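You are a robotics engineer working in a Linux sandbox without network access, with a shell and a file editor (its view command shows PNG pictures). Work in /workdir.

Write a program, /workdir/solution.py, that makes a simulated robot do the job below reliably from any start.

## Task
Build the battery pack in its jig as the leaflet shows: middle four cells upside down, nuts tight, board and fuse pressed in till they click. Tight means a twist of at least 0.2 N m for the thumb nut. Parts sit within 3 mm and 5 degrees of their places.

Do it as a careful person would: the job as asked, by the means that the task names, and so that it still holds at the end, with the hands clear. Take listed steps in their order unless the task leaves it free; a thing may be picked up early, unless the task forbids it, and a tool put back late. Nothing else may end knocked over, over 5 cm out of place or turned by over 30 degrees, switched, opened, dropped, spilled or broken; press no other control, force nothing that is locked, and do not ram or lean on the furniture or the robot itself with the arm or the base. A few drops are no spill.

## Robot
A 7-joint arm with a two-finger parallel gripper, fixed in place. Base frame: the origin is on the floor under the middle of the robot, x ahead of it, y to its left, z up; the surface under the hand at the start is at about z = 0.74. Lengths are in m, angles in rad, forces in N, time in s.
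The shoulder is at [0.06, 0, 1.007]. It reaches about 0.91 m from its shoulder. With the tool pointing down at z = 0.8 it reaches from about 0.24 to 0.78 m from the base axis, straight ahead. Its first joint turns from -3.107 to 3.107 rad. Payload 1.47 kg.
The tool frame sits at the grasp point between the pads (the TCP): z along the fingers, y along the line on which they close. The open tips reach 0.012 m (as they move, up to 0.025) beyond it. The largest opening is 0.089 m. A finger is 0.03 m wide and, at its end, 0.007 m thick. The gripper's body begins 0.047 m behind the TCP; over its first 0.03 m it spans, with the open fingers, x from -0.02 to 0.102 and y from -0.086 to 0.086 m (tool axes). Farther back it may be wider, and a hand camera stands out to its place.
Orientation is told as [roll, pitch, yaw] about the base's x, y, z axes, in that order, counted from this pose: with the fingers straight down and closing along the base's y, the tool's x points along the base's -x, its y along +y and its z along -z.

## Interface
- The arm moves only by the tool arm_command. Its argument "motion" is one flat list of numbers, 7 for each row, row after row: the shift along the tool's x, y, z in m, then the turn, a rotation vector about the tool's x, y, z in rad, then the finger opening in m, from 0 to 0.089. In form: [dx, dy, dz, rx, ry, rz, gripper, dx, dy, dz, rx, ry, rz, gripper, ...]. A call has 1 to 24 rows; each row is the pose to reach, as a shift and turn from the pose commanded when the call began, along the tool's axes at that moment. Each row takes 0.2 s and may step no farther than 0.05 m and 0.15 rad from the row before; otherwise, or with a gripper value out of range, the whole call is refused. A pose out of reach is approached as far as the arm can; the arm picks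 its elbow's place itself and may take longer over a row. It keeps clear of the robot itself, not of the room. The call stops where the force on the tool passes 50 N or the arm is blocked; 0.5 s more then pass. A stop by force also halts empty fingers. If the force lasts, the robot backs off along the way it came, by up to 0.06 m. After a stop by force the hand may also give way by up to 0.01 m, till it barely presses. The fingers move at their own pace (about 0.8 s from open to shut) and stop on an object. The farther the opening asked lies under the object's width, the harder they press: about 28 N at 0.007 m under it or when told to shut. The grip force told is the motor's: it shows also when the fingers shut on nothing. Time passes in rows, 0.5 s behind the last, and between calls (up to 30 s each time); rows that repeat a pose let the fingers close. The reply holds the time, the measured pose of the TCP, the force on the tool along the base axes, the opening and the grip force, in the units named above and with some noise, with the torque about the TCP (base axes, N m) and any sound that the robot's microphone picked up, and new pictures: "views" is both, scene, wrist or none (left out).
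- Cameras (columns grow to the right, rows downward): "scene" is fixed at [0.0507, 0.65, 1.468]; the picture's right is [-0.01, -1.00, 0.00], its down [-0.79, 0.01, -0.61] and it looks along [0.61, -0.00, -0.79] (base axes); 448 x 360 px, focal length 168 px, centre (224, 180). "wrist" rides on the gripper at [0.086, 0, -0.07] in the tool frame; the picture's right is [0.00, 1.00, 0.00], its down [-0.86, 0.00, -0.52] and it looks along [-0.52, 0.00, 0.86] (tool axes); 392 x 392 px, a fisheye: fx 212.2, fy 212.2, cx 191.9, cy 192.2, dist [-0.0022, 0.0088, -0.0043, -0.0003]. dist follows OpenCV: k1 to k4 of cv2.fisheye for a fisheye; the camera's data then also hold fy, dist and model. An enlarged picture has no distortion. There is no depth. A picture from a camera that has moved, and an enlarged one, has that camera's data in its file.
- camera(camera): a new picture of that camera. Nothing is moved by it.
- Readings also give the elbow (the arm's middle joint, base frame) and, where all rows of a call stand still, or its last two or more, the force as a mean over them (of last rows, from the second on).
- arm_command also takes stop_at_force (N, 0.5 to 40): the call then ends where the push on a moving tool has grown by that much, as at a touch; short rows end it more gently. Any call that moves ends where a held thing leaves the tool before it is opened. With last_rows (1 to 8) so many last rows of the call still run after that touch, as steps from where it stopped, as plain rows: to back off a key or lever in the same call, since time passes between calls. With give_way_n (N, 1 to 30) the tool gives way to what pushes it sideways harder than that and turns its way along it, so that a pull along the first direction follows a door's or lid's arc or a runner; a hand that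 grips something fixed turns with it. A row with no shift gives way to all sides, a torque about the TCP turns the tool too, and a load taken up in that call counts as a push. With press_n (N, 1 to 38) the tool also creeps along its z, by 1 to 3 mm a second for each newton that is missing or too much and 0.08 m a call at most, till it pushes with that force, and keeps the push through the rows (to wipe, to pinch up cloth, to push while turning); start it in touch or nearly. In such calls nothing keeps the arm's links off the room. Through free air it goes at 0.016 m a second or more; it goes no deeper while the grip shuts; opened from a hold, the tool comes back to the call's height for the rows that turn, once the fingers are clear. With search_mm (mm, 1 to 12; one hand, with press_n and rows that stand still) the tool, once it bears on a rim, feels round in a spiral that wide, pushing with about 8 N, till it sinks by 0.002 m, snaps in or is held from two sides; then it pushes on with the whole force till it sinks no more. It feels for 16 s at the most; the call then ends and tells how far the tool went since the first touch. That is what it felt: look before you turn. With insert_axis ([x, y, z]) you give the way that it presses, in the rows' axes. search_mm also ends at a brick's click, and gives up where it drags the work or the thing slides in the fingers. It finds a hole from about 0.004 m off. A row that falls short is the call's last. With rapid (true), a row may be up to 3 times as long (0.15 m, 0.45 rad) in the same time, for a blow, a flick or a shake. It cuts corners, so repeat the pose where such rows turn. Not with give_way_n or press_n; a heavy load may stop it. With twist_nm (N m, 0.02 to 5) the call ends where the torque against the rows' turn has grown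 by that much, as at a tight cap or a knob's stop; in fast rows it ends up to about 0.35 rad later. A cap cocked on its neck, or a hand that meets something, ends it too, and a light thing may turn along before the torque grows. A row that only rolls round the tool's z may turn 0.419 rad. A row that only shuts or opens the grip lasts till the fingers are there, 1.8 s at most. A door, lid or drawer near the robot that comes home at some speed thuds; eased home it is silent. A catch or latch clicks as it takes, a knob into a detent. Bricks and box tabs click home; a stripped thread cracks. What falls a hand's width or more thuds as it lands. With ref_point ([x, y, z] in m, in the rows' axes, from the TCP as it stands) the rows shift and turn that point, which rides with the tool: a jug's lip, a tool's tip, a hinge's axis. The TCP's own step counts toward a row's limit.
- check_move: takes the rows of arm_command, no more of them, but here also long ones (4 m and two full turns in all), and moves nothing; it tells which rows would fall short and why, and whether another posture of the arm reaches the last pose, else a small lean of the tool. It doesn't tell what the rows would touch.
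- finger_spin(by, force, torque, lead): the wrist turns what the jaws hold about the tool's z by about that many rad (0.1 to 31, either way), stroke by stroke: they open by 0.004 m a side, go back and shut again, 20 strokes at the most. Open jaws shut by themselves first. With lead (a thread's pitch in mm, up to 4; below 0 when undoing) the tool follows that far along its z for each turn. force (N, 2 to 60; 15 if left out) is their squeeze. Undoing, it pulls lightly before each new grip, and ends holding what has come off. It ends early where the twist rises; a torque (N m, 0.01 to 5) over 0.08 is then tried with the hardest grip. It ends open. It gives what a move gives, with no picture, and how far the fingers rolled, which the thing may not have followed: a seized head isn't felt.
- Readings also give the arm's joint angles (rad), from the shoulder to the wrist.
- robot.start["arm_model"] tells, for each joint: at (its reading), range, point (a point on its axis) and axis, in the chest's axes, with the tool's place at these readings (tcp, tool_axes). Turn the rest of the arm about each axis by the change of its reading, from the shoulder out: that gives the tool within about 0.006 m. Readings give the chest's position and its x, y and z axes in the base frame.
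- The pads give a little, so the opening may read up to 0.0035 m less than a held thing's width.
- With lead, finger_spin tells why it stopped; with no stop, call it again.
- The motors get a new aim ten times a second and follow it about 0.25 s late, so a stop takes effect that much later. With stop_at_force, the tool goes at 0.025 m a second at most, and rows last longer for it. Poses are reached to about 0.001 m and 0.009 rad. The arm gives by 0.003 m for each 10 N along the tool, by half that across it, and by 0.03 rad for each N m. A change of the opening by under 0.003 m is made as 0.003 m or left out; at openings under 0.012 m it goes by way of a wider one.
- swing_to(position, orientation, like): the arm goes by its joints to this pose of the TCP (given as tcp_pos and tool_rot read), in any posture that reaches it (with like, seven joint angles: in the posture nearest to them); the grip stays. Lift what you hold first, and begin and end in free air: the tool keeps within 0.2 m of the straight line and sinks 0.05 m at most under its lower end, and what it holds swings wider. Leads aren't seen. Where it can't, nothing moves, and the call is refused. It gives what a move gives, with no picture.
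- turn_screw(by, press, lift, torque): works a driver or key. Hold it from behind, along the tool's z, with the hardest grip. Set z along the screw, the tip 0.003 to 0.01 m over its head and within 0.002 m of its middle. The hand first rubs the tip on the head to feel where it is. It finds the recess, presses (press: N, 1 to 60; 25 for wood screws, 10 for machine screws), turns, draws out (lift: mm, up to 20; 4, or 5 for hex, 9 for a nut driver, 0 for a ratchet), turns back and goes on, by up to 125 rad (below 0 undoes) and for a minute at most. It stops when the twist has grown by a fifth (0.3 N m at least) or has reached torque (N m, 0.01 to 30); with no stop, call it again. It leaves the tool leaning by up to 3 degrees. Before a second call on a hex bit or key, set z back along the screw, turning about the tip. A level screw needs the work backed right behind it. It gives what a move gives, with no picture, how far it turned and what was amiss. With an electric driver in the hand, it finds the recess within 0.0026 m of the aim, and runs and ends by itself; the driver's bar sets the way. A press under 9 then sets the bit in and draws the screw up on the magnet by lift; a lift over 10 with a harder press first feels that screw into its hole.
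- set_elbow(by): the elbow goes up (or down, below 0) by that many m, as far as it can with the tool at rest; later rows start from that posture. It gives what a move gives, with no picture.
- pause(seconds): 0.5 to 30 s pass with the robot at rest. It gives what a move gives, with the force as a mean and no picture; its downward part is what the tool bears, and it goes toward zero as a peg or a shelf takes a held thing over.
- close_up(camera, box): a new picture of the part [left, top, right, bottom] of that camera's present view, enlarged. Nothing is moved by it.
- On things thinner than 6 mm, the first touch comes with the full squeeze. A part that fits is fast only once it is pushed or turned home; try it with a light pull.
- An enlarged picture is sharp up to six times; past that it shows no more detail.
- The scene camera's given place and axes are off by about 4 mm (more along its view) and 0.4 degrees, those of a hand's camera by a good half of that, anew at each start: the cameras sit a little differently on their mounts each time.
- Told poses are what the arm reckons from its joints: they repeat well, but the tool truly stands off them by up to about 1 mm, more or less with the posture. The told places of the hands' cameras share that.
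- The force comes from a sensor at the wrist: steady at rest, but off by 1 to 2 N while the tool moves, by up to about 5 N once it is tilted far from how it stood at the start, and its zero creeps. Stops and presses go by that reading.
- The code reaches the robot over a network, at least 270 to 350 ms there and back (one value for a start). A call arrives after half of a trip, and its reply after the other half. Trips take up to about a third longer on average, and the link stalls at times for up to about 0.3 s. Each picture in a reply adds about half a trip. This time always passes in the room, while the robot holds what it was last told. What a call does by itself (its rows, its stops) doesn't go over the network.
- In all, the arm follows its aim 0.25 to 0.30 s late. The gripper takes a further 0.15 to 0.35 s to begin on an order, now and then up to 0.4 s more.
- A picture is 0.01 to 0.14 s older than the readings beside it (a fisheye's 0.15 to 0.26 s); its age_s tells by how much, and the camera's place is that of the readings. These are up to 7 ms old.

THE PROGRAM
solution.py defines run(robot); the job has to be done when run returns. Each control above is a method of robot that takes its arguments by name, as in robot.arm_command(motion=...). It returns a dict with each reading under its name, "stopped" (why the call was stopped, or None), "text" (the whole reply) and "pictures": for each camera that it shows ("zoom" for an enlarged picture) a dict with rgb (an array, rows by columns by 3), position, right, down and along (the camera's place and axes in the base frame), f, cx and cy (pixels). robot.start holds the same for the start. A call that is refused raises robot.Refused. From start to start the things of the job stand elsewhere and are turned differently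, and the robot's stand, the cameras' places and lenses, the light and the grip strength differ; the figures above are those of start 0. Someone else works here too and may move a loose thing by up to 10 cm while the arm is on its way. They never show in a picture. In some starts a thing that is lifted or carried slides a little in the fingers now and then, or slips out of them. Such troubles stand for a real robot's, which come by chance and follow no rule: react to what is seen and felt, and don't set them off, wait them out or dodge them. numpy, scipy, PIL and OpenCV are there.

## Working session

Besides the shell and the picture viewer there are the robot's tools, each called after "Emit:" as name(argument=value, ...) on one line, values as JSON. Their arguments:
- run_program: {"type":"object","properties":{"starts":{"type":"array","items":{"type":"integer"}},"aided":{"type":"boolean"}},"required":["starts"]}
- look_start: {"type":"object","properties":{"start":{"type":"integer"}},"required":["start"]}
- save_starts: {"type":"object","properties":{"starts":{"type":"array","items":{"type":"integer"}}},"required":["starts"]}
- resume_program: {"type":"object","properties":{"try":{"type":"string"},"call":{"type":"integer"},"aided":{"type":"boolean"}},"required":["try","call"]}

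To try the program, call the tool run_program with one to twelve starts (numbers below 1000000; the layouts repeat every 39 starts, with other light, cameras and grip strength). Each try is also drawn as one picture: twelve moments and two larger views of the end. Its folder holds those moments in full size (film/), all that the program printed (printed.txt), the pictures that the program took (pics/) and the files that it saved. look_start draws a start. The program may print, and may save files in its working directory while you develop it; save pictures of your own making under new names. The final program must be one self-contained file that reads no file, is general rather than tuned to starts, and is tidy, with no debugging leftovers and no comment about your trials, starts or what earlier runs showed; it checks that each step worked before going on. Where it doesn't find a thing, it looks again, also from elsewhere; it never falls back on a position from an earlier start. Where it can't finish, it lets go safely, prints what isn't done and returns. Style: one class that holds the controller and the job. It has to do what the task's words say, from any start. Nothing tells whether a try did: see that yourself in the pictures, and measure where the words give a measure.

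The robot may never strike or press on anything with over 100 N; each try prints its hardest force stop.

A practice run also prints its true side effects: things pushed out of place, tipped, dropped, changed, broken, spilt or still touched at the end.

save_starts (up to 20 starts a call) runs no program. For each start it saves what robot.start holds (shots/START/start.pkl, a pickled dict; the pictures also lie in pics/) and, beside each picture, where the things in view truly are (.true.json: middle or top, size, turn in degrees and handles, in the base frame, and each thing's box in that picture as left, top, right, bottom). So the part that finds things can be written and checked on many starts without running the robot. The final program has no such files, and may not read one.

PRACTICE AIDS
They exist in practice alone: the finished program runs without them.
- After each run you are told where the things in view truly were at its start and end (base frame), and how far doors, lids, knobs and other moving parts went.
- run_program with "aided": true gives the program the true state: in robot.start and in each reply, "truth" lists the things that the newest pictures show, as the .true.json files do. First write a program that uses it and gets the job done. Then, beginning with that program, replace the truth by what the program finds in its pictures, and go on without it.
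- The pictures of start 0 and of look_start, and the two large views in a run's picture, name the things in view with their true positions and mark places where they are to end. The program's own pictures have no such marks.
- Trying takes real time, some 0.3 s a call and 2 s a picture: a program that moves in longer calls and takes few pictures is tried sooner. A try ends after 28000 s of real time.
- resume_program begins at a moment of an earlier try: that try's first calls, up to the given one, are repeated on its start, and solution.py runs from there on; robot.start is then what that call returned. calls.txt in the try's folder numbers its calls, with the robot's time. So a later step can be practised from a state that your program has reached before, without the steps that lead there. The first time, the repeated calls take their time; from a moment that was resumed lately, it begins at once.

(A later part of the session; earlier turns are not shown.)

View /workdir/pics/a.png

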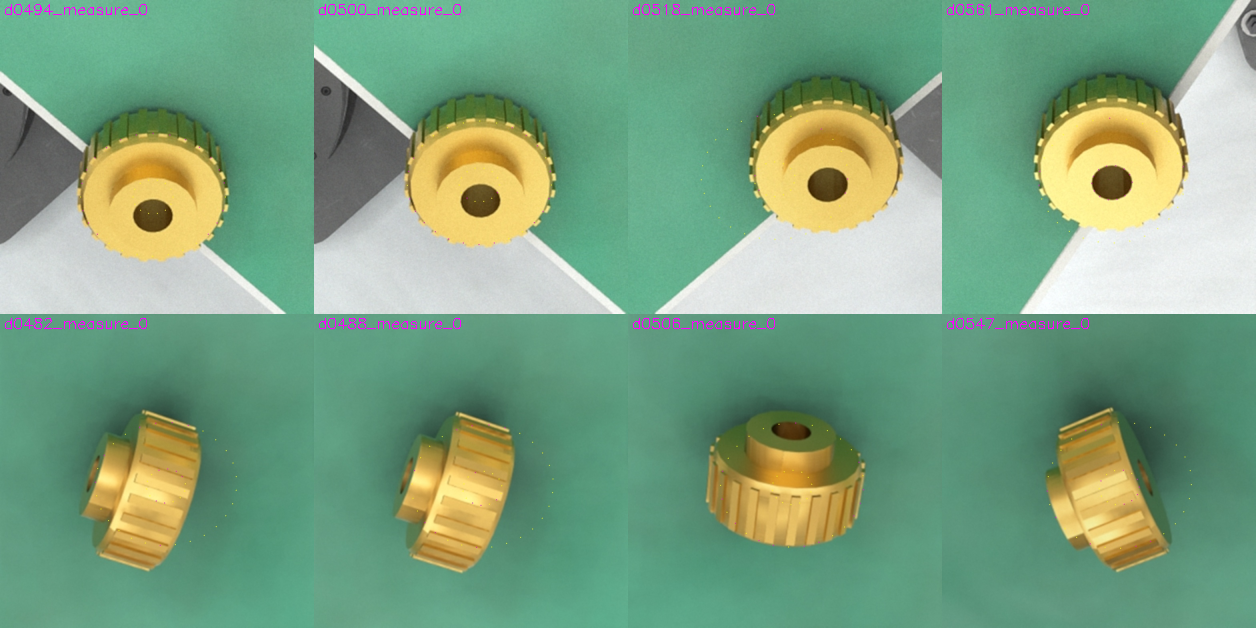

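```bash
cd /workdir; wc -l src/*; cat src/1_geom.py src/2_parts.py
```

```text
   235 src/1_geom.py
   279 src/2_parts.py
   282 src/3_vision.py
   253 src/4_arm.py
   287 src/5_see.py
   545 src/6_job.py
   124 src/9_dev.py
  2005 total
"""Builds the battery pack in its jig, in the order of the leaflet.

The parts are found by colour in the wrist camera's pictures and then measured by fitting their
edges. Poses are 4 x 4 matrices in the base frame. A part's frame has z up as the part sits in the
pack, x towards the pack's red end and its origin in the middle of its foot.
"""
import re
from contextlib import suppress
from functools import lru_cache
from itertools import product
from types import SimpleNamespace

import cv2
import numpy as np
from numpy.linalg import inv, norm
from scipy.spatial.transform import Rotation

MM = 0.001
TABLE = 0.74
OPEN = 0.089
FINGERS_DOWN = np.diag([-1.0, 1.0, -1.0])
STRAIGHT_ELBOW = 0.4
MAST = np.array([-0.11, 0.19])


# ---------------------------------------------------------------- geometry

def twist(v):
    """The pose that shifts by v[:3] and turns by the rotation vector v[3:]."""
    T = np.eye(4)
    T[:3, :3] = cv2.Rodrigues(np.array(v[3:], float))[0]
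    T[:3, 3] = v[:3]
    return T


def untwist(T):
    return np.r_[T[:3, 3], Rotation.from_matrix(T[:3, :3]).as_rotvec()]


def pose(x=0.0, y=0.0, z=0.0, yaw=0.0):
    return twist([x, y, z, 0, 0, yaw])


def pitch(degrees):
    return twist([0, 0, 0, 0, np.radians(degrees), 0])


def raised(T, by):
    return pose(z=by) @ T


def apply(T, points):
    return np.asarray(points) @ T[:3, :3].T + T[:3, 3]


def wrap(angle):
    return (angle + np.pi) % (2 * np.pi) - np.pi


def yaw_of(T):
    """The way that a frame's x points, told by its y, which stays level when it is tilted."""
    return np.arctan2(-T[0, 1], T[1, 1])


def upright(T):
    return abs(T[2, 2]) > 0.9


def angle_between(A, B):
    return np.arccos(np.clip(((A[:3, :3] * B[:3, :3]).sum() - 1) / 2, -1, 1))


def apart(A, B):
    return norm(A[:2, 3] - B[:2, 3])


def tool_pose(x, y, z, heading, tilt=0.0):
    """Fingers down and the camera towards heading; a tilt (degrees) lifts the camera's side."""
    return pose(x, y, z, heading + np.pi) @ pitch(180 + tilt)


def heading_of(tool):
    return wrap(yaw_of(tool) + np.pi)


def turns(count):
    return np.arange(count) * 2 * np.pi / count


def grid(xs, ys, zs):
    return np.array(list(product(xs, ys, zs)), float) * MM


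def box(x0, x1, y0, y1, z0, z1, rounding=0.0):
    """A solid, given in mm: its middle, half sizes and the radius of its upright edges, in m."""
    low, high = np.array([x0, y0, z0]) * MM, np.array([x1, y1, z1]) * MM
    return (low + high) / 2, (high - low) / 2, rounding * MM


def distance_to(solid, points):
    middle, half, rounding = solid
    q = np.abs(points - middle) - half
    x, y, z = q[:, 0] + rounding, q[:, 1] + rounding, q[:, 2]
    side = np.hypot(np.maximum(x, 0), np.maximum(y, 0)) + np.minimum(np.maximum(x, y), 0) - rounding
    return np.hypot(np.maximum(side, 0), np.maximum(z, 0)) + np.minimum(np.maximum(side, z), 0)


def hides(solid, eye, points):
    """Which of the points the solid hides from the eye."""
    middle, half, rounding = solid
    half = half - np.array([rounding, rounding, 0]) * 0.15
    way = points - eye + 1e-12
    a, b = (middle - half - eye) / way, (middle + half - eye) / way
    enter, leave = np.minimum(a, b).max(-1), np.maximum(a, b).min(-1)
    return (enter < leave) & (enter > 0) & (enter < 1 - MM / norm(way, axis=-1))


def skin(solid, spacing):
    """Points spread over a solid's faces."""
    middle, half, _ = solid
    axes = [np.linspace(-h, h, int(np.ceil(2 * h / spacing)) + 1) for h in half]
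    points = np.stack(np.meshgrid(*axes), -1).reshape(-1, 3)
    return points[(np.abs(points) > half - 1e-9).any(1)] + middle


# ---------------------------------------------------------------- the hand

def tip_of(gap):
    """How far the fingertips, which swing on links, reach beyond the TCP at this opening."""
    return np.sqrt(0.055 ** 2 - (gap / 2 - 0.009) ** 2) - 0.030


def hand_solids(gap):
    """The fingers (first four), their links and the gripper's body, in the tool frame."""
    h, t = gap / 2 / MM, tip_of(gap) / MM
    solids = []
    for width, thick, z0, z1 in ((15, 7, t - 18, t), (16, 11, t - 40, t - 18),
                                 (18, 24, t - 58, t - 40), (20, 42, -77, t - 58)):
        solids += [box(-width, width, h, h + thick, z0, z1), box(-width, width, -h - thick, -h, z0, z1)]
    return solids + [box(-22, 22, -50, 50, -77, -42), box(-38, 38, -55, 55, -170, -52)]


@lru_cache(maxsize=None)
def hand_skin(gap):
    """Points on the fingers, and points on the rest of the hand, its camera and the wrist."""
    solids = hand_solids(gap)
    rest = [skin(s, 0.011) for s in solids[4:-1]]
    rest += [skin(s, 0.016) for s in (solids[-1], box(55, 104, -28, 28, -120, -55))]
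    rest += [skin(box(-45, 45, -45, 45, -210, -170), 0.03), skin(box(-62, 62, -70, 70, -300, -210), 0.04)]
    return np.vstack([skin(s, 0.004) for s in solids[:4]]), np.vstack(rest)


def top_grasps(width, height, alongs=(0,), headings=(0, np.pi), leans=((0, 0),), frame=np.eye(4), deep=10):
    """Grasps from above, with the fingers' lowest point at this height in a frame of the part (mm).

    A grasp is the tool's pose in the part's frame and the width between the pads. A lean is a tilt
    and a roll, in degrees. The pads' lowest mm, by deep, are centred on the place along the frame's x.
    """
    grasps, tip = [], tip_of(width * MM) / MM
    for (tilt, roll), along, heading in product(leans, alongs, headings):
        tool = tool_pose(0, 0, 0, heading, tilt) @ twist([0, 0, 0, np.radians(roll), 0, 0])
        pad = apply(tool, grid(range(-15, 16), [0], tip - np.arange(20)))
        middle = pad[pad[:, 2] < pad[:, 2].min() + deep * MM].mean(0)
        lowest = apply(tool, grid((-15, 15), (-width / 2, width / 2), [tip]))[:, 2].min()
        shift = np.array([along, 0, height]) * MM - [*middle[:2], lowest]
        grasps.append(SimpleNamespace(tool=frame @ pose(*shift) @ tool, width=width * MM))
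    return grasps


def slant_grasp(width, tilt, height, depth, frame=np.eye(4)):
    """A grasp by one corner of the fingers, which allows a quarter turn between lying and standing.

    With the part LYING, the tool has this tilt, and the corner is its lowest point: at this height
    on the part's z axis and by depth below it (mm).
    """
    tool = tool_pose(0, 0, 0, np.pi if tilt > 0 else 0, tilt)
    corner = apply(tool, [-np.sign(tilt) * 0.015, 0, tip_of(width * MM)])
    shift = np.array([height, 0, -depth]) * MM - corner
    return SimpleNamespace(tool=frame @ inv(LYING) @ pose(*shift) @ tool, width=width * MM)


def fingertips_at(point, heading, tilt=0):
    """The tool's pose at which the shut fingers' lowest edge is at this point."""
    tool = tool_pose(0, 0, 0, heading, tilt)
    return pose(*point - apply(tool, [-np.sign(tilt) * 0.015, 0, tip_of(0)])) @ tool


LYING = pitch(90)


# ---------------------------------------------------------------- the arm

def arm_of(start):
    """The arm's joints and its tool, in the base frame, at the readings of the arm's model."""
    model, chest, tool = start["arm_model"], pose(*start["chest position"]), np.eye(4)
    chest[:3, :3] = Rotation.from_matrix(np.transpose(start["chest axes"])).as_matrix()
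    tool[:3, :3], tool[:3, 3] = Rotation.from_matrix(np.transpose(model["tool_axes"])).as_matrix(), model["tcp"]
    return SimpleNamespace(at=np.array(model["at"]), range=np.array(model["range"]), tool=chest @ tool,
                           points=apply(chest, model["point"]), axes=model["axis"] @ chest[:3, :3].T)


def forward(arm, joints):
    """The tool's pose at these joint angles, and a point and the direction of each joint's axis."""
    T, points, axes = np.eye(4), [], []
    for point, axis, angle in zip(arm.points, arm.axes, joints - arm.at):
        points.append(apply(T, point))
        axes.append(T[:3, :3] @ axis)
        step = twist([0, 0, 0, *axis * angle])
        step[:3, 3] = point - step[:3, :3] @ point
        T = T @ step
    return T @ arm.tool, np.array(points), np.array(axes)


def posture(arm, tool):
    """Joint angles for a pose: elbow up, well within their ranges and clear of the robot's mast; else None."""
    wrist = apply(tool, [0, 0, -0.25]) - arm.points[1]
    if norm(wrist) > 0.74 or norm(wrist[:2]) < 0.2:
        return None
    azimuth = np.arctan2(wrist[1], wrist[0])
    joints = np.array([azimuth, 0.1, 0, 1.9, 0, 1.1, wrap(azimuth - heading_of(tool))])
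    for round_ in range(40):
        reached, points, axes = forward(arm, joints)
        error = np.r_[tool[:3, 3] - reached[:3, 3], 0.3 * untwist(tool @ inv(reached))[3:]]
        J = np.r_[np.cross(axes, reached[:3, 3] - points).T, 0.3 * axes.T]
        solve = J.T @ inv(J @ J.T + 1e-4 * np.eye(6))
        ease = -joints * [0, 0, 0.5, 0, 0.1, 0, 0] * (round_ < 25)
        step = solve @ (error - J @ ease) + ease
        joints += step * min(1, 0.4 / (np.abs(step).max() + 1e-9))
        joints[6] = wrap(joints[6])
        if np.abs(step).max() < 0.003:
            break
    within = (joints > arm.range[:, 0] + 0.15).all() and (joints < arm.range[:, 1] - 0.15).all()
    links = np.vstack([np.linspace(points[3], points[5], 8), np.linspace(points[6], tool[:3, 3], 5)])
    clear = norm(links[:, :2] - MAST, axis=1).min() > 0.11
    return joints if norm(error) < MM and within and clear and joints[3] > STRAIGHT_ELBOW + 0.25 else None

# ---------------------------------------------------------------- the parts
#
# A part has marks (points, with the colours that they show) to find it by, and edges to measure it
# by. An edge point is a row: place, tangent, outward direction and the colour step that is expected
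# from outside to inside (ANY where it isn't known). All sizes here are in mm.

MAT, GREY, DARK, RED, ORANGE, YELLOW, BLUE, TEAL, OTHER = (1 << k for k in range(9))
ANY = np.zeros(3)
BRIGHTER = np.ones(3) / 3
REDDER = np.array([1.0, -0.6, -0.4])
BLUER = np.array([0.0, -1.0, 1.0])
PALER = np.array([0.0, 0.4, 0.6])

POCKETS = [(x, y) for x in np.arange(-62.5, 63, 25) for y in (12.5, -12.5)]
STUDS = (-96, 96)


def but(colours):
    return 511 & ~colours


def circle(radius, z, count=8):
    return np.c_[radius * np.cos(turns(count)), radius * np.sin(turns(count)), np.full(count, z)] * MM


def border(hx, hy, z, nx, ny):
    return np.vstack([grid(np.linspace(-hx, hx, nx), (-hy, hy), [z]),
                      grid((-hx, hx), np.linspace(-hy, hy, ny + 2)[1:-1], [z])])


def edge_rows(points, tangent, outward, step):
    return np.hstack([np.broadcast_to(v, points.shape) for v in (points * MM, tangent, outward, step)])


def line(a, b, outward, step, count):
    a, b = np.array(a, float), np.array(b, float)
    points = a + np.outer(np.arange(1, count + 1) / (count + 1), b - a)
    return edge_rows(points, (b - a) / norm(b - a), outward, step)


def ring(x, y, z, radius, step, count=16):
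    out = circle(1 / MM, 0, count)
    return edge_rows(out * radius + [x, y, z], np.cross([0, 0, 1], out), out, step)


def rect(x0, x1, y0, y1, z, step, nx, ny):
    return np.vstack([line((x0, y0, z), (x1, y0, z), (0, -1, 0), step, nx),
                      line((x0, y1, z), (x1, y1, z), (0, 1, 0), step, nx),
                      line((x0, y0, z), (x0, y1, z), (-1, 0, 0), step, ny),
                      line((x1, y0, z), (x1, y1, z), (1, 0, 0), step, ny)])


def outline(low, high, eye, step, counts):
    """The edges of a block that stand against the background; counts for those along x, y and z."""
    ends, rows = np.array([low, high], float), [np.zeros((0, 12))]
    for k in np.nonzero(counts)[0]:
        i, j = (k + 1) % 3, (k + 2) % 3
        for si, sj in ((0, 0), (0, 1), (1, 0), (1, 1)):
            a, b, out = ends[0].copy(), ends[1].copy(), np.zeros(3)
            a[i] = b[i] = ends[si, i]
            a[j] = b[j] = ends[sj, j]
            out[i], out[j] = 2 * si - 1, 2 * sj - 1
            if ((eye - a)[i] * out[i] > 0) != ((eye - a)[j] * out[j] > 0):
                rows.append(line(a, b, out, step, counts[k]))
    return np.vstack(rows)


def flanks(x, y, z0, z1, radius, eye, step, count):
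    """The two lines along which an upright cylinder stands against the background."""
    way = eye[:2] - [x, y]
    if norm(way) < 1.5 * radius:
        return np.zeros((0, 12))
    angles = np.arctan2(way[1], way[0]) + np.array([-1, 1]) * np.arccos(radius / norm(way))
    outs = np.c_[np.cos(angles), np.sin(angles), [0, 0]]
    return np.vstack([line(o * radius + [x, y, z0], o * radius + [x, y, z1], o, step, count) for o in outs])


def facing(rows, eye):
    return rows[((eye * MM - rows[:, :3]) * rows[:, 6:9]).sum(1) > 0]


def jig_edges(eye):
    rows = [rect(104, 111, -26, 26, 25.8, REDDER, 2, 14)]
    rows += [ring(x, y, 25.8, 12.1, -BRIGHTER, 12) for x, y in POCKETS]
    for k, x in zip((-1, 1), STUDS):
        rows += [flanks(x, 0, 68, 90, 2.9, eye, ANY, 6), ring(x, 0, 62.8, 5.9, ANY, 12),
                 line((-105, 28 * k, 25.8), (105, 28 * k, 25.8), (0, k, 0), ANY, 20)]
    return rows


def cell_end(z, plus):
    if plus:
        return [ring(0, 0, z, 9.55, REDDER, 24), ring(0, 0, z, 4.3, PALER, 12)]
    return [ring(0, 0, z, 7.2, BRIGHTER, 24)]


def cell_edges(eye):
    band = facing(ring(0, 0, 9.65, 10.45, PALER, 20), eye)
    band[:, 6:9] = 0, 0, -1
    rows = [flanks(0, 0, 2, 68, 10.45, eye, ANY, 14), band]
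    for z, plus, seen in ((69.6, True, eye[2] > 80), (0.4, False, eye[2] < -10)):
        rows += cell_end(z, plus) if seen else [facing(ring(0, 0, z, 10.3, ANY, 24), eye)]
    return rows


def upper_edges(eye):
    return [outline((-112, -28, 0), (112, 28, 14), eye, ANY, (24, 8, 0)),
            rect(104, 111, -26, 26, 14, REDDER, 2, 12),
            rect(-75, 23.8, -25, 25, 14, ANY, 10, 8), rect(26.2, 75, -25, 25, 14, ANY, 5, 8),
            *[ring(x, 0, 14, 3.55, ANY, 10) for x in STUDS]]


def strip_edges(eye, half):
    rows = [rect(-half, half, -23.9, 23.9, 1.4, REDDER, int(half / 2), 12)]
    if abs(eye[1]) > 0.1 * eye[2]:
        y = np.sign(eye[1])
        rows += [line((-5.5, y, 20), (5.5, y, 20), (0, 0, 1), -BRIGHTER, 8),
                 line((8 * y, y, 4), (8 * y, y, 17), (y, 0, 0), -BRIGHTER, 6),
                 line((-8 * y, y, 4), (-8 * y, y, 17), (-y, 0, 0), -BRIGHTER, 6)]
    return rows


def lid_edges(eye):
    return [outline((-112, -28, 0), (112, 28, 5), eye, ANY, (24, 8, 0)),
            rect(105, 111, -26, 26, 5, np.array([0, -1, 0]), 2, 12),
            *[rect(x - 9.6, x + 9.6, -2.6, 2.6, 5, ANY, 6, 2) for x in (-25, 50)],
            *[ring(x, 0, 5, 3.55, ANY, 10) for x in STUDS]]


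def nut_edges(eye):
    return [ring(0, 0, 15, 12.1, ANY, 28), ring(0, 0, 15, 3.35, ANY, 14)]


def board_edges(eye):
    rows = [outline((-52, -22, 4), (52, 22, 5.6), eye, BLUER, (22, 10, 0))]
    rows += [line((-23, 13.1 * k, 18.8), (1, 13.1 * k, 18.8), (0, k, 0), BRIGHTER, 6) for k in (-1, 1)]
    rows += [rect(x - 8, x + 8, y - 0.8, y + 0.8, 10.8, np.array([1, 0, -0.3]), 4, 1)
             for x in (-37.5, 37.5) for y in (-3.5, 3.5)]
    return rows


def fuse_edges(eye):
    body = outline((-1.95, -9.15, 6.7), (1.95, 9.15, 14), eye, REDDER, (0, 10 * (eye[2] > 6), 4))
    head = outline((-2.7, -9.4, 16.7), (2.7, 9.4, 19.08), eye, REDDER, (0, 6, 0))
    rows = [body[body[:, 8] <= 0], head[head[:, 8] > 0]]
    for y in (-4.6, 4.6):
        blade = outline((-0.3, y - 2.65, 0), (0.3, y + 2.65, 6.5), eye, ANY, (0, 5, 3))
        blade = blade[blade[:, 8] <= 0]
        rows.append(blade[~hides(box(-2.1, 2.1, -9.3, 9.3, 6.5, 19), eye * MM, blade[:, :3])])
    return rows


def socket_edges(eye):
    near = np.sign(eye[0])
    rows = [outline((-5, -12, -2.7), (5, 12, 6.5), eye, ANY, (0, 0, 6))]
    for k in (-1, 1):
        rows += [line((5 * k, -7.5, 6.5), (5 * k, 7.5, 6.5), (k, 0, 0), BRIGHTER * k * near, 8),
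                 line((1.8 * k, -7.5, 6.5), (1.8 * k, 7.5, 6.5), (k, 0, 0), -BRIGHTER, 6),
                 line((-5, 8.8 * k, 6.5), (5, 8.8 * k, 6.5), (0, k, 0), -BRIGHTER, 4)]
    return rows


def leaflet_edges(eye):
    return [line((-215, 0, 2), (215, 0, 2), (0, -1, 0), BRIGHTER, 30),
            *[line((215 * k, 0, 2), (215 * k, 70, 133), (k, 0, 0), BRIGHTER, 10) for k in (-1, 1)]]


def part(name, edges, solids, marks, symmetry=1, rest=np.eye(4), grasps=(), rough=(), sure=0.74):
    """A kind of thing, resting in one way.

    symmetry is the number of equal turns about its z (0 where it is round), and rest its pose over
    the surface. Its grasps serve to put it into the pack, the rough ones only to move it about.
    It counts as seen where its marks agree with a picture by a share of sure.
    """
    points = np.vstack([skin(solid, 0.011) for solid in solids])
    return SimpleNamespace(name=name, edges=edges, solids=solids, marks=marks, symmetry=symmetry, rest=rest,
                           grasps=list(grasps), rough=list(rough), sure=sure, skin=points,
                           corners=np.array(list(product(*zip(points.min(0), points.max(0))))))


def strip(name, half):
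    return part(name, lambda eye: strip_edges(eye, half),
                [box(-half, half, -24, 24, 0, 1.5), box(-8, 8, -1, 1, 0, 20)],
                [(border(half - 4, 20, 1.5, int(half / 5), 3), ORANGE),
                 (grid((-half - 4, half + 4), (-16, -8, 0, 8, 16), [1.5]), but(ORANGE)),
                 (grid(np.linspace(6 - half, half - 6, 6), (-28, 28), [1.5]), but(ORANGE))], 2,
                grasps=top_grasps(2, 7, leans=TILTS),
                rough=top_grasps(2, 5, leans=FAR) + top_grasps(16, 4, leans=TILTS + FAR, frame=CROSSWISE))


def cell(name, marks, **more):
    return part(name, cell_edges, [box(-10.5, 10.5, -10.5, 10.5, 0, 70, 10.5)], marks, 0, **more)


TILTS = [(tilt, 0) for tilt in (0, 10, -10, 20, -20, 30)]
FAR = [(38, 0), (46, 0), (54, 0)]
ROLLS = [(tilt, roll) for roll in (4, -4, 8, -8) for tilt in (0, 12, -12, 24)]
CROSSWISE = pose(yaw=np.pi / 2)
UPSIDE_DOWN = pose(z=0.07, yaw=np.pi) @ pitch(180)
CELL_LYING = pose(z=0.0105) @ LYING @ pose(z=-0.035)
FUSE_LYING = pose(z=0.0022) @ pitch(87.5) @ pose(z=-0.012)
BAND = grid([-9], (-5.5, -2, 2, 5.5), (3, 6.5))
PLUS_END = [slant_grasp(21, tilt, 61, 7) for tilt in (60, 50, 65)]
MINUS_END = [slant_grasp(21, tilt, 61, 7, UPSIDE_DOWN) for tilt in (60, 50, 65)]

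LEAFLET = part("leaflet", leaflet_edges,
               [box(-218, 218, 0.53 * z - 1, 160, z, z + 30) for z in range(0, 270, 30)],
               [(grid(np.linspace(-190, 190, 9), [4], [8]), GREY),
                (np.vstack([grid((-207, 207), [0.53 * z], [z]) for z in (15, 35, 55, 75)]), GREY),
                (grid(np.linspace(-200, 200, 11), [-14], [0]), MAT),
                (np.vstack([grid((-230, 230), [0.53 * z - 4], [z]) for z in (5, 20, 35)]), MAT)])
JIG = part("jig", jig_edges,
           [box(-140, 140, -40, 40, -8, 5), box(-120, 120, -37, 37, 0, 12), box(-112, 112, -28, 28, 0, 26),
            *[box(x - 6, x + 6, -6, 6, 0, 63, 6) for x in STUDS],
            *[box(x - 3, x + 3, -3, 3, 0, 93, 3) for x in STUDS]],
           [(grid([107.5], (-20, -14, 14, 20), [26]), RED),
            (grid((-104, -84, 84), (-20, -14, 14, 20), [26]), DARK),
            (grid((-132, 132), (-14, -7, 7, 14), [0]), GREY | YELLOW),
            (grid((-90, -45, 0, 45, 90), (-56, 56), [5]), but(DARK))], rest=pose(z=0.008), sure=0.6)
TRAY = part("tray", lambda eye: [outline((-87, -66, 0), (87, 66, 21), eye, BRIGHTER, (20, 16, 0))],
            [box(-87, 87, -66, 66, 0, 21)],
            [(border(82, 61, 21, 7, 4), GREY | TEAL | RED), (grid((-42, 0, 42), (-21, 21), [21]), but(MAT)),
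             (grid((-98, 98), (-40, -20, 0, 20, 40), [10]), but(GREY)),
             (grid((-60, -30, 0, 30, 60), (-77, 77), [10]), but(GREY))], 2, sure=0.7)
REST = part("lid rest", lambda eye: [outline((-90, -20, -18), (150, 20, 0), eye, BRIGHTER, (24, 6, 0))],
            [box(-90, 150, -20, 20, -18, 0), box(115, 150, -20, 20, 0, 8)],
            [(grid(np.linspace(-84, 144, 12), (-14, 0, 14), [0]), GREY),
             (grid(np.linspace(-80, 140, 8), (-26, 26), [-5]), but(GREY)),
             (grid((-98, 158), (-10, 0, 10), [-5]), but(GREY))], rest=pose(z=0.018))
CELL = cell("cell", [(circle(6.5, 70), RED), (circle(13.5, 70), but(RED)), (grid([0], [0], (20, 35, 50)), but(MAT))],
            grasps=top_grasps(21, 59, headings=[0]) + top_grasps(21, 56, headings=[0], leans=TILTS[1::2]),
            rough=top_grasps(21, 52, headings=[0], leans=FAR), sure=0.9)
LYING_CELL = cell("lying cell", [(grid([-9], (-5, 0, 5), (63, 59, 13)), TEAL), (BAND, DARK),
                                 (grid([-10], [0], np.linspace(20, 52, 5)), TEAL | DARK | GREY),
                                 (np.vstack([grid([0], (-15, 15), (6, 20, 35, 50, 64)), grid([0], (-4, 4), (-9, 79))]),
                                  but(TEAL))],
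                  rest=CELL_LYING, rough=top_grasps(21, 3, leans=TILTS + ROLLS, frame=inv(CELL_LYING))
                  + top_grasps(70, 3, (0, 8, -8), leans=TILTS, frame=inv(CELL_LYING) @ CROSSWISE))
UPPER = part("upper cell holder", upper_edges,
             [box(-112, 112, -28, 28, 0, 9.2), *[box(-112, 112, y, y + 3, 0, 14) for y in (-28, 25)],
              *[box(*ends, -28, 28, 0, 14) for ends in ((-112, -75), (23.8, 26.2), (75, 112))]],
             [(grid([107.5], (-20, -10, 0, 10, 20), [14]), RED),
              (grid((-106, -85, 85), (-21, -12, 12, 21), [14]), GREY),
              (grid((-50, -25, 0, 50), [0], [9]), GREY), (border(121, 37, 7, 8, 2), but(GREY))],
             grasps=top_grasps(56, 2, (0, 20, -20, 40, -40), leans=TILTS[:3] + ROLLS),
             rough=top_grasps(56, 2, (60, -60), leans=TILTS))
LID = part("clamp lid", lid_edges, [box(-112, 112, -28, 28, 0, 5)],
           [(grid([108], (-20, -10, 0, 10, 20), [5]), RED | ORANGE),
            (grid(np.linspace(-106, 96, 8), (-21, 21), [5]), YELLOW), (border(119, 35, 3, 8, 2), but(YELLOW))],
           grasps=top_grasps(56, -3, (0, 20, -20, 40, -40)) + top_grasps(56, 0.8, (0, 20, -20))
           + top_grasps(56, -6, (0, 30, -30), leans=TILTS[1:3] + ROLLS))
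BOARD = part("circuit board", board_edges,
             [box(-52, 52, -22, 22, 0, 5.6), box(-23, 1, -13.1, 13.1, 0, 18.8), box(11, 21, -12, 12, 0, 14.8)],
             [(np.vstack([grid((-47, -36, 36, 47), (-17, 17), [5.6]), grid((-48, 48), (-10, 10), [5.6])]), BLUE),
              (grid((-19, -11, -3), (-9, 0, 9), [17]), GREY), (grid([16], (-8, -3, 3, 8), [14.8]), DARK),
              (border(57, 27, 4, 6, 2), but(BLUE))],
             grasps=top_grasps(26.2, 8, [-11], leans=TILTS),
             rough=top_grasps(26.2, 7.5, [-11], leans=FAR + ROLLS)
             + [grasp for along, heading in ((-10, 0), (10, np.pi))
                for grasp in top_grasps(44, 7.5, [along], [heading], FAR[1:], pose(-0.001) @ CROSSWISE)])
LONG_STRIP, SHORT_STRIP = strip("long copper strip", 48.2), strip("short copper strip", 23.2)
NUT = part("thumb nut", nut_edges, [box(-13, 13, -13, 13, 0, 15, 13)],
           [(circle(8.5, 15, 10), YELLOW), (circle(17, 15, 10), but(YELLOW | GREY))], 0,
           grasps=top_grasps(26, 4, headings=[0]), rough=top_grasps(26, 2, headings=[0], leans=TILTS[1:] + FAR))
FUSE = part("fuse", fuse_edges, [box(-2.8, 2.8, -9.6, 9.6, 6.5, 19), box(-0.4, 0.4, -7.3, 7.3, 0, 6.5)],
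            [(grid([-2], (-6.5, 0, 6.5), (9, 12.5, 16.5)), ORANGE), (grid([0], (-4.6, 4.6), (1.8, 3.6)), GREY),
             (grid([0], (-14, 14), (9, 12.5, 16)), but(ORANGE | RED)),
             (grid([0], (-5, 5), (1.5, 24)), but(ORANGE | RED))],
            2, FUSE_LYING, [slant_grasp(19, tilt, 15.3, 1.6) for tilt in (62, 57)],
            top_grasps(19, 0.8, (1, 9, -7), leans=TILTS[:1], frame=inv(FUSE_LYING))
            + top_grasps(19, 0.8, [1], leans=TILTS[1:] + FAR, frame=inv(FUSE_LYING), deep=4), sure=0.9)
SOCKET = part("fuse socket", socket_edges, [box(-5, 5, -12, 12, -2.7, 6.5)], [])
FUSE_BODY = np.array([2.4, 9.3, 6.2]) * MM
TUMBLED = part("tumbled fuse", lambda eye: [np.zeros((0, 12))], [box(-8, 8, -8, 8, -6, 6, 8)],
               [(circle(2.5, 0, 6), ORANGE), (circle(18, 0, 16), but(ORANGE | RED))], 1, pose(z=0.009), sure=0.95)

# Things are sought in this order: what may hide or carry another comes first.
SOUGHT = [LEAFLET, JIG, TRAY, CELL, UPPER, LID, REST, BOARD, LYING_CELL, LONG_STRIP, SHORT_STRIP, NUT, FUSE, TUMBLED]
```

```bash
cd /workdir; cat src/3_vision.py
```

```text
# ---------------------------------------------------------------- pictures

MAT_COLOUR = np.array([76, 130, 102]) / 255
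PLAN_REACH = 0.42


def camera_pose(picture):
    T = np.eye(4)
    T[:3, :3] = Rotation.from_matrix(np.c_[picture["right"], picture["down"], picture["along"]]).as_matrix()
    T[:3, 3] = picture["position"]
    return T


def make_view(picture, camera):
    return SimpleNamespace(image=picture["rgb"].astype(np.float32) / 255, camera=camera, blockers=[],
                           f=np.array([picture["f"], picture.get("fy", picture["f"])]),
                           centre=np.array([picture["cx"], picture["cy"]]) - 0.5,
                           dist=picture["dist"] if picture.get("model") == "fisheye" else None)


def bent(dist, angle):
    return np.polyval([*dist[::-1], 1], angle ** 2)


def project(view, points):
    p = (points - view.camera[:3, 3]) @ view.camera[:3, :3]
    if view.dist is None:
        return view.centre + view.f * p[..., :2] / np.maximum(p[..., 2:], 1e-6)
    radius = norm(p[..., :2], axis=-1, keepdims=True) + 1e-12
    angle = np.arctan2(radius, p[..., 2:])
    return view.centre + view.f * p[..., :2] / radius * angle * bent(view.dist, np.minimum(angle, 1.3))


def rays(view, pixels):
    """Unit rays through these pixels, in the camera's axes."""
    xy = (pixels - view.centre) / view.f
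    radius = norm(xy, axis=-1, keepdims=True) + 1e-12
    angle = np.arctan(radius) if view.dist is None else radius / bent(view.dist, radius / bent(view.dist, radius))
    return np.concatenate([xy / radius * np.sin(angle), np.cos(angle)], -1)


def in_picture(view, points):
    pixels = project(view, points)
    inside = (pixels > 4).all(-1) & (pixels < np.array(view.image.shape[1::-1]) - 5).all(-1)
    return inside if view.dist is None else inside & (norm(pixels - view.centre, axis=-1) < 1.0 * view.f[0])


def in_sight(view, points, owner=None):
    """Which points are in the picture and hidden by nothing that is known, but for their owner."""
    seen = in_picture(view, points)
    for thing, T, solids in view.blockers:
        if thing is not owner or thing is None:
            back = inv(T)
            eye, local = apply(back, view.camera[:3, 3]), apply(back, points)
            for solid in solids:
                seen &= ~hides(solid, eye, local)
    return seen


def steep(view, points, slope):
    """Which points lie no farther aside of the camera than this many times their depth under it."""
    way = points - view.camera[:3, 3]
    return norm(way[:, :2], axis=1) < -way[:, 2] * slope


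def colours_of(image):
    """The colour class of each pixel, with the green mat as the standard for cast and exposure."""
    r, g, b = np.moveaxis(image, -1, 0)
    green = (g > 1.3 * r) & (g > 1.08 * b) & (g > 0.2)
    if green.sum() > 2000:
        image = image * (MAT_COLOUR / np.median(image[green], 0)).astype(np.float32)
    hue, strength, value = np.moveaxis(cv2.cvtColor(image, cv2.COLOR_RGB2HSV), -1, 0)
    classes = np.array([RED, ORANGE, YELLOW, OTHER, MAT, TEAL, BLUE, OTHER, RED], np.uint16)
    colours = classes[np.digitize(hue, [11, 36, 70, 115, 170, 203, 250, 330])]
    colours[strength < 0.23] = GREY
    colours[(value < 0.2) | ((value < 0.38) & (strength < 0.3))] = DARK
    return colours


def shows(view, points, colours):
    """The share of these points that show one of these colours."""
    pixels = project(view, points)[None].astype(np.float32)
    return (cv2.remap(colours_of(view.image), pixels, None, cv2.INTER_NEAREST) & colours > 0).mean()


def plan_of(view, hidden):
    """The picture's colours laid out on the table's plane, a mm to a pixel; 0 where nothing shows."""
    steps = np.arange(-PLAN_REACH, PLAN_REACH, MM)
    x, y = np.meshgrid(steps + view.camera[0, 3], steps + view.camera[1, 3], indexing="ij")
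    pixels = project(view, np.stack([x, y, np.full_like(x, TABLE)], -1)).astype(np.float32)
    shown = cv2.remap((~hidden).astype(np.uint8), pixels, None, cv2.INTER_NEAREST) > 0
    image = cv2.remap(cv2.GaussianBlur(view.image, (0, 0), 0.5), pixels, None, cv2.INTER_LINEAR)
    colours = colours_of(image * shown[..., None]) * shown
    colours[[0, -1]] = colours[:, [0, -1]] = 0
    return colours


def on_plan(view, places, heights):
    """The plan's colours for points at these places (x + iy) and heights."""
    eye, last = view.camera[:3, 3], len(view.plan) - 1
    scale = (eye[2] - TABLE) / np.maximum(eye[2] - heights, 0.01) / MM
    at = (places - eye[0] - 1j * eye[1]) * scale + (PLAN_REACH / MM + 0.5) * (1 + 1j)
    return view.plan[np.clip(at.real, 0, last).astype(int), np.clip(at.imag, 0, last).astype(int)]


def match(view, points, colours, spots, yaws):
    """The share of these marks that show their colours, for each spot and yaw."""
    places = (points[:, 0] + 1j * points[:, 1]) * np.exp(1j * yaws)[:, None] + spots @ [[1], [1j]]
    shown = on_plan(view, places, points[:, 2])
    return ((shown & colours) > 0).sum(1) / np.maximum((shown > 0).sum(1), 0.75 * len(points))


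def candidates(view, part, height, least):
    """Poses, best first, at which the marks of a part resting at this height agree with the view."""
    rest, symmetry = raised(part.rest, height), part.symmetry if upright(part.rest) else 1
    marks = [(apply(rest, points), colours) for points, colours in part.marks]
    (anchor, *_), colour = marks[0]
    size = max(norm(points[:, :2], axis=1).max() for points, _ in marks)
    stride = int(np.clip(size / 0.012, 2, 6))
    area = (view.plan & colour > 0).astype(np.uint8)
    if size > 0.03:
        area -= cv2.erode(area, np.ones((19, 19), np.uint8))
    eye = view.camera[:3, 3]
    seeds = np.argwhere(area[::stride, ::stride]) * stride * MM - PLAN_REACH
    seeds = seeds * (eye[2] - anchor[2]) / (eye[2] - TABLE) + eye[:2]
    count = int(np.clip(size / 0.0012, 24, 120)) // symmetry if symmetry else 1
    yaws = np.repeat(turns(count) / max(symmetry, 1), len(seeds))
    arm = (anchor[0] + 1j * anchor[1]) * np.exp(1j * yaws)
    spots, score = np.tile(seeds, (count, 1)) - np.c_[arm.real, arm.imag], np.ones(len(yaws))
    for group in marks:
        score = score * match(view, *group, spots, yaws)
        spots, yaws, score = spots[score > least], yaws[score > least], score[score > least]
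    found = []
    while len(score) and len(found) < 20:
        best = score.argmax()
        near = norm(spots - spots[best], axis=1) < max(0.5 * size, 0.012)
        turn = wrap((yaws - yaws[best]) * symmetry) / max(symmetry, 1)
        alike = near & (score > 0.85 * score[best]) & (np.abs(turn) < 0.4)
        found.append((score[best], pose(*spots[alike].mean(0), 0, yaws[best] + turn[alike].mean()) @ rest))
        spots, yaws, score = spots[~near], yaws[~near], score[~near]
    return found


def trace(view, thing, T, reach):
    """Seeks a thing's edges in a view, within reach (m) of where the pose T puts them.

    Gives the edge points that are in sight, for each the normal (camera axes) of the plane of sight
    through the edge that was found, and whether one was found.
    """
    eye = view.camera[:3, 3]
    rows = np.vstack(thing.part.edges(apply(inv(T), eye) / MM))
    rows = rows[in_sight(view, apply(T, rows[:, :3]), thing)]
    if not len(rows):
        return rows[:, :3], rows[:, :3], np.zeros(0, bool)
    points = apply(T, rows[:, :3])
    pixels = project(view, points)
    along = project(view, points + 1e-4 * rows[:, 3:6] @ T[:3, :3].T) - pixels
    along /= norm(along, axis=1, keepdims=True) + 1e-12
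    across = along[:, ::-1] * [1, -1]
    outward = project(view, points + 1e-4 * rows[:, 6:9] @ T[:3, :3].T) - pixels
    across *= np.where((outward * across).sum(1, keepdims=True) < 0, -1, 1)
    reach = max(1.5, reach * view.f[0] / norm(points - eye, axis=1).mean())
    offsets = np.arange(-reach - 1.5, reach + 1.6, 0.5)
    at = pixels[:, None] + offsets[:, None] * across[:, None]
    profile = sum(cv2.remap(view.image, (at + k * along[:, None]).astype(np.float32), None, cv2.INTER_CUBIC)
                  for k in (-1, 0, 1)) / 3
    step, offsets = profile[:, :-4] - profile[:, 4:], offsets[3:-3]
    step = np.where(rows[:, 9:].any(1)[:, None], (step * rows[:, None, 9:]).sum(2), norm(step, axis=2) / 1.7)
    before, here, after = step[:, :-2], step[:, 1:-1], step[:, 2:]
    peaks = here * (here >= before) * (here > after)
    best = np.arange(len(rows)), (peaks * np.exp(-0.5 * (offsets / reach) ** 2)).argmax(1)
    bend = np.minimum(before[best] - 2 * here[best] + after[best], -1e-6)
    hit = pixels + (offsets[best[1]] + np.clip((before[best] - after[best]) / bend, -1, 1) / 4)[:, None] * across
    normals = np.cross(rays(view, hit - along), rays(view, hit + along))
    return rows[:, :3], normals / (norm(normals, axis=1, keepdims=True) + 1e-12), peaks[best] > 0.035


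def misses(view, T, points, normals):
    """By how many pixels points miss their planes of sight, and how a twist of the base frame about
    its origin changes that."""
    points, normals = apply(T, points), normals @ view.camera[:3, :3].T
    way = points - view.camera[:3, 3]
    scale = view.f[0] / norm(way, axis=1)
    return (way * normals).sum(1) * scale, points, normals * scale[:, None]


def slopes(frame, points, normals):
    """The change of the misses with a twist of the points in this frame."""
    return np.c_[normals @ frame[:3, :3], np.cross(points - frame[:3, 3], normals) @ frame[:3, :3]]


def weights(view, miss, found, points, reach):
    width = np.maximum(0.6, 0.35 * reach * view.f[0] / norm(points - view.camera[:3, 3], axis=1))
    return found / (1 + (miss / width) ** 2) ** 2 / width ** 2


def fit(views, thing, T, slack, reach=0.004, frame=None):
    """Fits a thing's edges to views, from the pose T on. Gives the pose and the share of edges met.

    slack tells how far it may shift and turn on each axis of the frame (else: level, at the thing).
    """
    frame = pose(*T[:3, 3]) if frame is None else frame
    stiffness, change = 1 / np.maximum(slack, 1e-7) ** 2, np.zeros(6)
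    start = inv(frame) @ T
    for reach in np.geomspace(reach, 0.0005, 4):
        traces = [trace(view, thing, T, reach) for view in views]
        for _ in range(4):
            normal, pull, met = np.diag(stiffness), -stiffness * change, []
            for view, (local, normals, found) in zip(views, traces):
                miss, points, normals = misses(view, T, local, normals)
                J = slopes(frame @ pose(*change[:3]), points, normals)
                w = weights(view, miss, found, points, reach) * min(1, 12 / max(len(miss), 1))
                normal, pull = normal + J.T @ (J * w[:, None]), pull - J.T @ (w * miss)
                met += list(found & (np.abs(miss) < 0.6 + view.f[0] / 1000))
            change = change + np.linalg.solve(normal, pull)
            T = frame @ twist(change) @ start
    return T, sum(met) / max(len(met), 15)


def best_fit(view, thing, guesses, slack, reach):
    return max((fit([view], thing, guess, slack, reach) for guess in guesses), key=lambda result: result[1])


def patch_planes(view, colours, near):
    """Outward normals of planes of sight that touch the patch of these colours next to a point."""
    mask = cv2.morphologyEx((colours_of(view.image) & colours > 0).astype(np.uint8), cv2.MORPH_OPEN, np.ones((5, 5)))
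    _, labels, stats, middles = cv2.connectedComponentsWithStats(mask)
    merit = stats[1:, cv2.CC_STAT_AREA] / (norm(middles[1:] - project(view, near), axis=1) + 40) ** 2
    if not len(merit):
        return np.zeros((0, 3))
    pixels, outs = np.argwhere(labels == merit.argmax() + 1)[:, ::-1], circle(1 / MM, 0, 24)[:, :2]
    rim, along = pixels[(pixels @ outs.T).argmax(0)], outs[:, ::-1] * [1, -1]
    normals = np.cross(rays(view, rim - along), rays(view, rim + along))
    return normals / norm(normals, axis=1, keepdims=True) @ view.camera[:3, :3].T


def fit_block(views, half, colours, near):
    """The pose of a block, with these half sizes, that fills its patches in the views, and its miss (m)."""
    normals = [patch_planes(view, colours, near) for view in views]
    if min(map(len, normals)) == 0:
        return pose(*near), np.inf
    offsets = np.concatenate([n @ view.camera[:3, 3] for n, view in zip(normals, views)])
    normals, attitudes = np.vstack(normals), Rotation.random(20000, random_state=0).as_matrix()
    offsets = offsets - np.abs(normals @ attitudes) @ half
    middles = offsets @ np.linalg.pinv(normals).T
    miss = np.abs(middles @ normals.T - offsets).mean(1)
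    T = pose(*middles[miss.argmin()])
    T[:3, :3] = attitudes[miss.argmin()]
    return T, miss.min()


def fit_mount(views, jig):
    """Fits the jig's pose and the error of the camera's mount to views from several sides.

    Each view also gets a small error of its own, as the arm doesn't stand quite where it reckons.
    """
    told, T, error = [view.camera for view in views], jig.pose, np.zeros((len(views) + 1, 6))
    slack = np.r_[[0.01] * 3, 1e-7, 1e-7, 0.05, [0.002] * 3, [0.004] * 3,
                  np.tile([0.0002] * 3 + [0.0003] * 3, len(views))]
    guesses = [pose(*shift) @ T for shift in grid((-7, 0, 7), (-7, 0, 7), [0])]
    apparent = [best_fit(view, jig, guesses, [0.005, 0.005, 0.005, 0.005, 0.005, 0.05], 0.005)[0] for view in views]
    traces = [trace(view, jig, seen, 0.001) for view, seen in zip(views, apparent)]
    for reach in (0.02, 0.002, 0.001, 0.0006, 0.0005):
        for _ in range(4):
            normal, pull, met = np.diag(1 / slack ** 2), -np.r_[np.zeros(6), error.ravel()] / slack ** 2, []
            for k, (view, (local, normals, found)) in enumerate(zip(views, traces)):
                miss, points, normals = misses(view, T, local, normals)
                J = np.zeros((len(miss), len(slack)))
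                J[:, :6] = slopes(T, points, normals)
                J[:, 6:12] = J[:, 12 + 6 * k:18 + 6 * k] = -slopes(view.camera, points, normals)
                w = weights(view, miss, found, points, reach)
                normal, pull = normal + J.T @ (J * w[:, None]), pull - J.T @ (w * miss)
                met += list(found & (np.abs(miss) < 1))
            change = np.linalg.solve(normal, pull)
            T, error = T @ twist(change[:6]), error + change[6:].reshape(-1, 6)
            for view, camera, own in zip(views, told, error[1:]):
                view.camera = camera @ twist(error[0] + own)
        traces = [trace(view, jig, T, min(reach, 0.001)) for view in views]
    print('mount', (error[0] * 1000).round(2), 'own', np.abs(error[1:] * 1000).max(0).round(2))  #DBG
    return T, twist(error[0]), np.mean(met)
```

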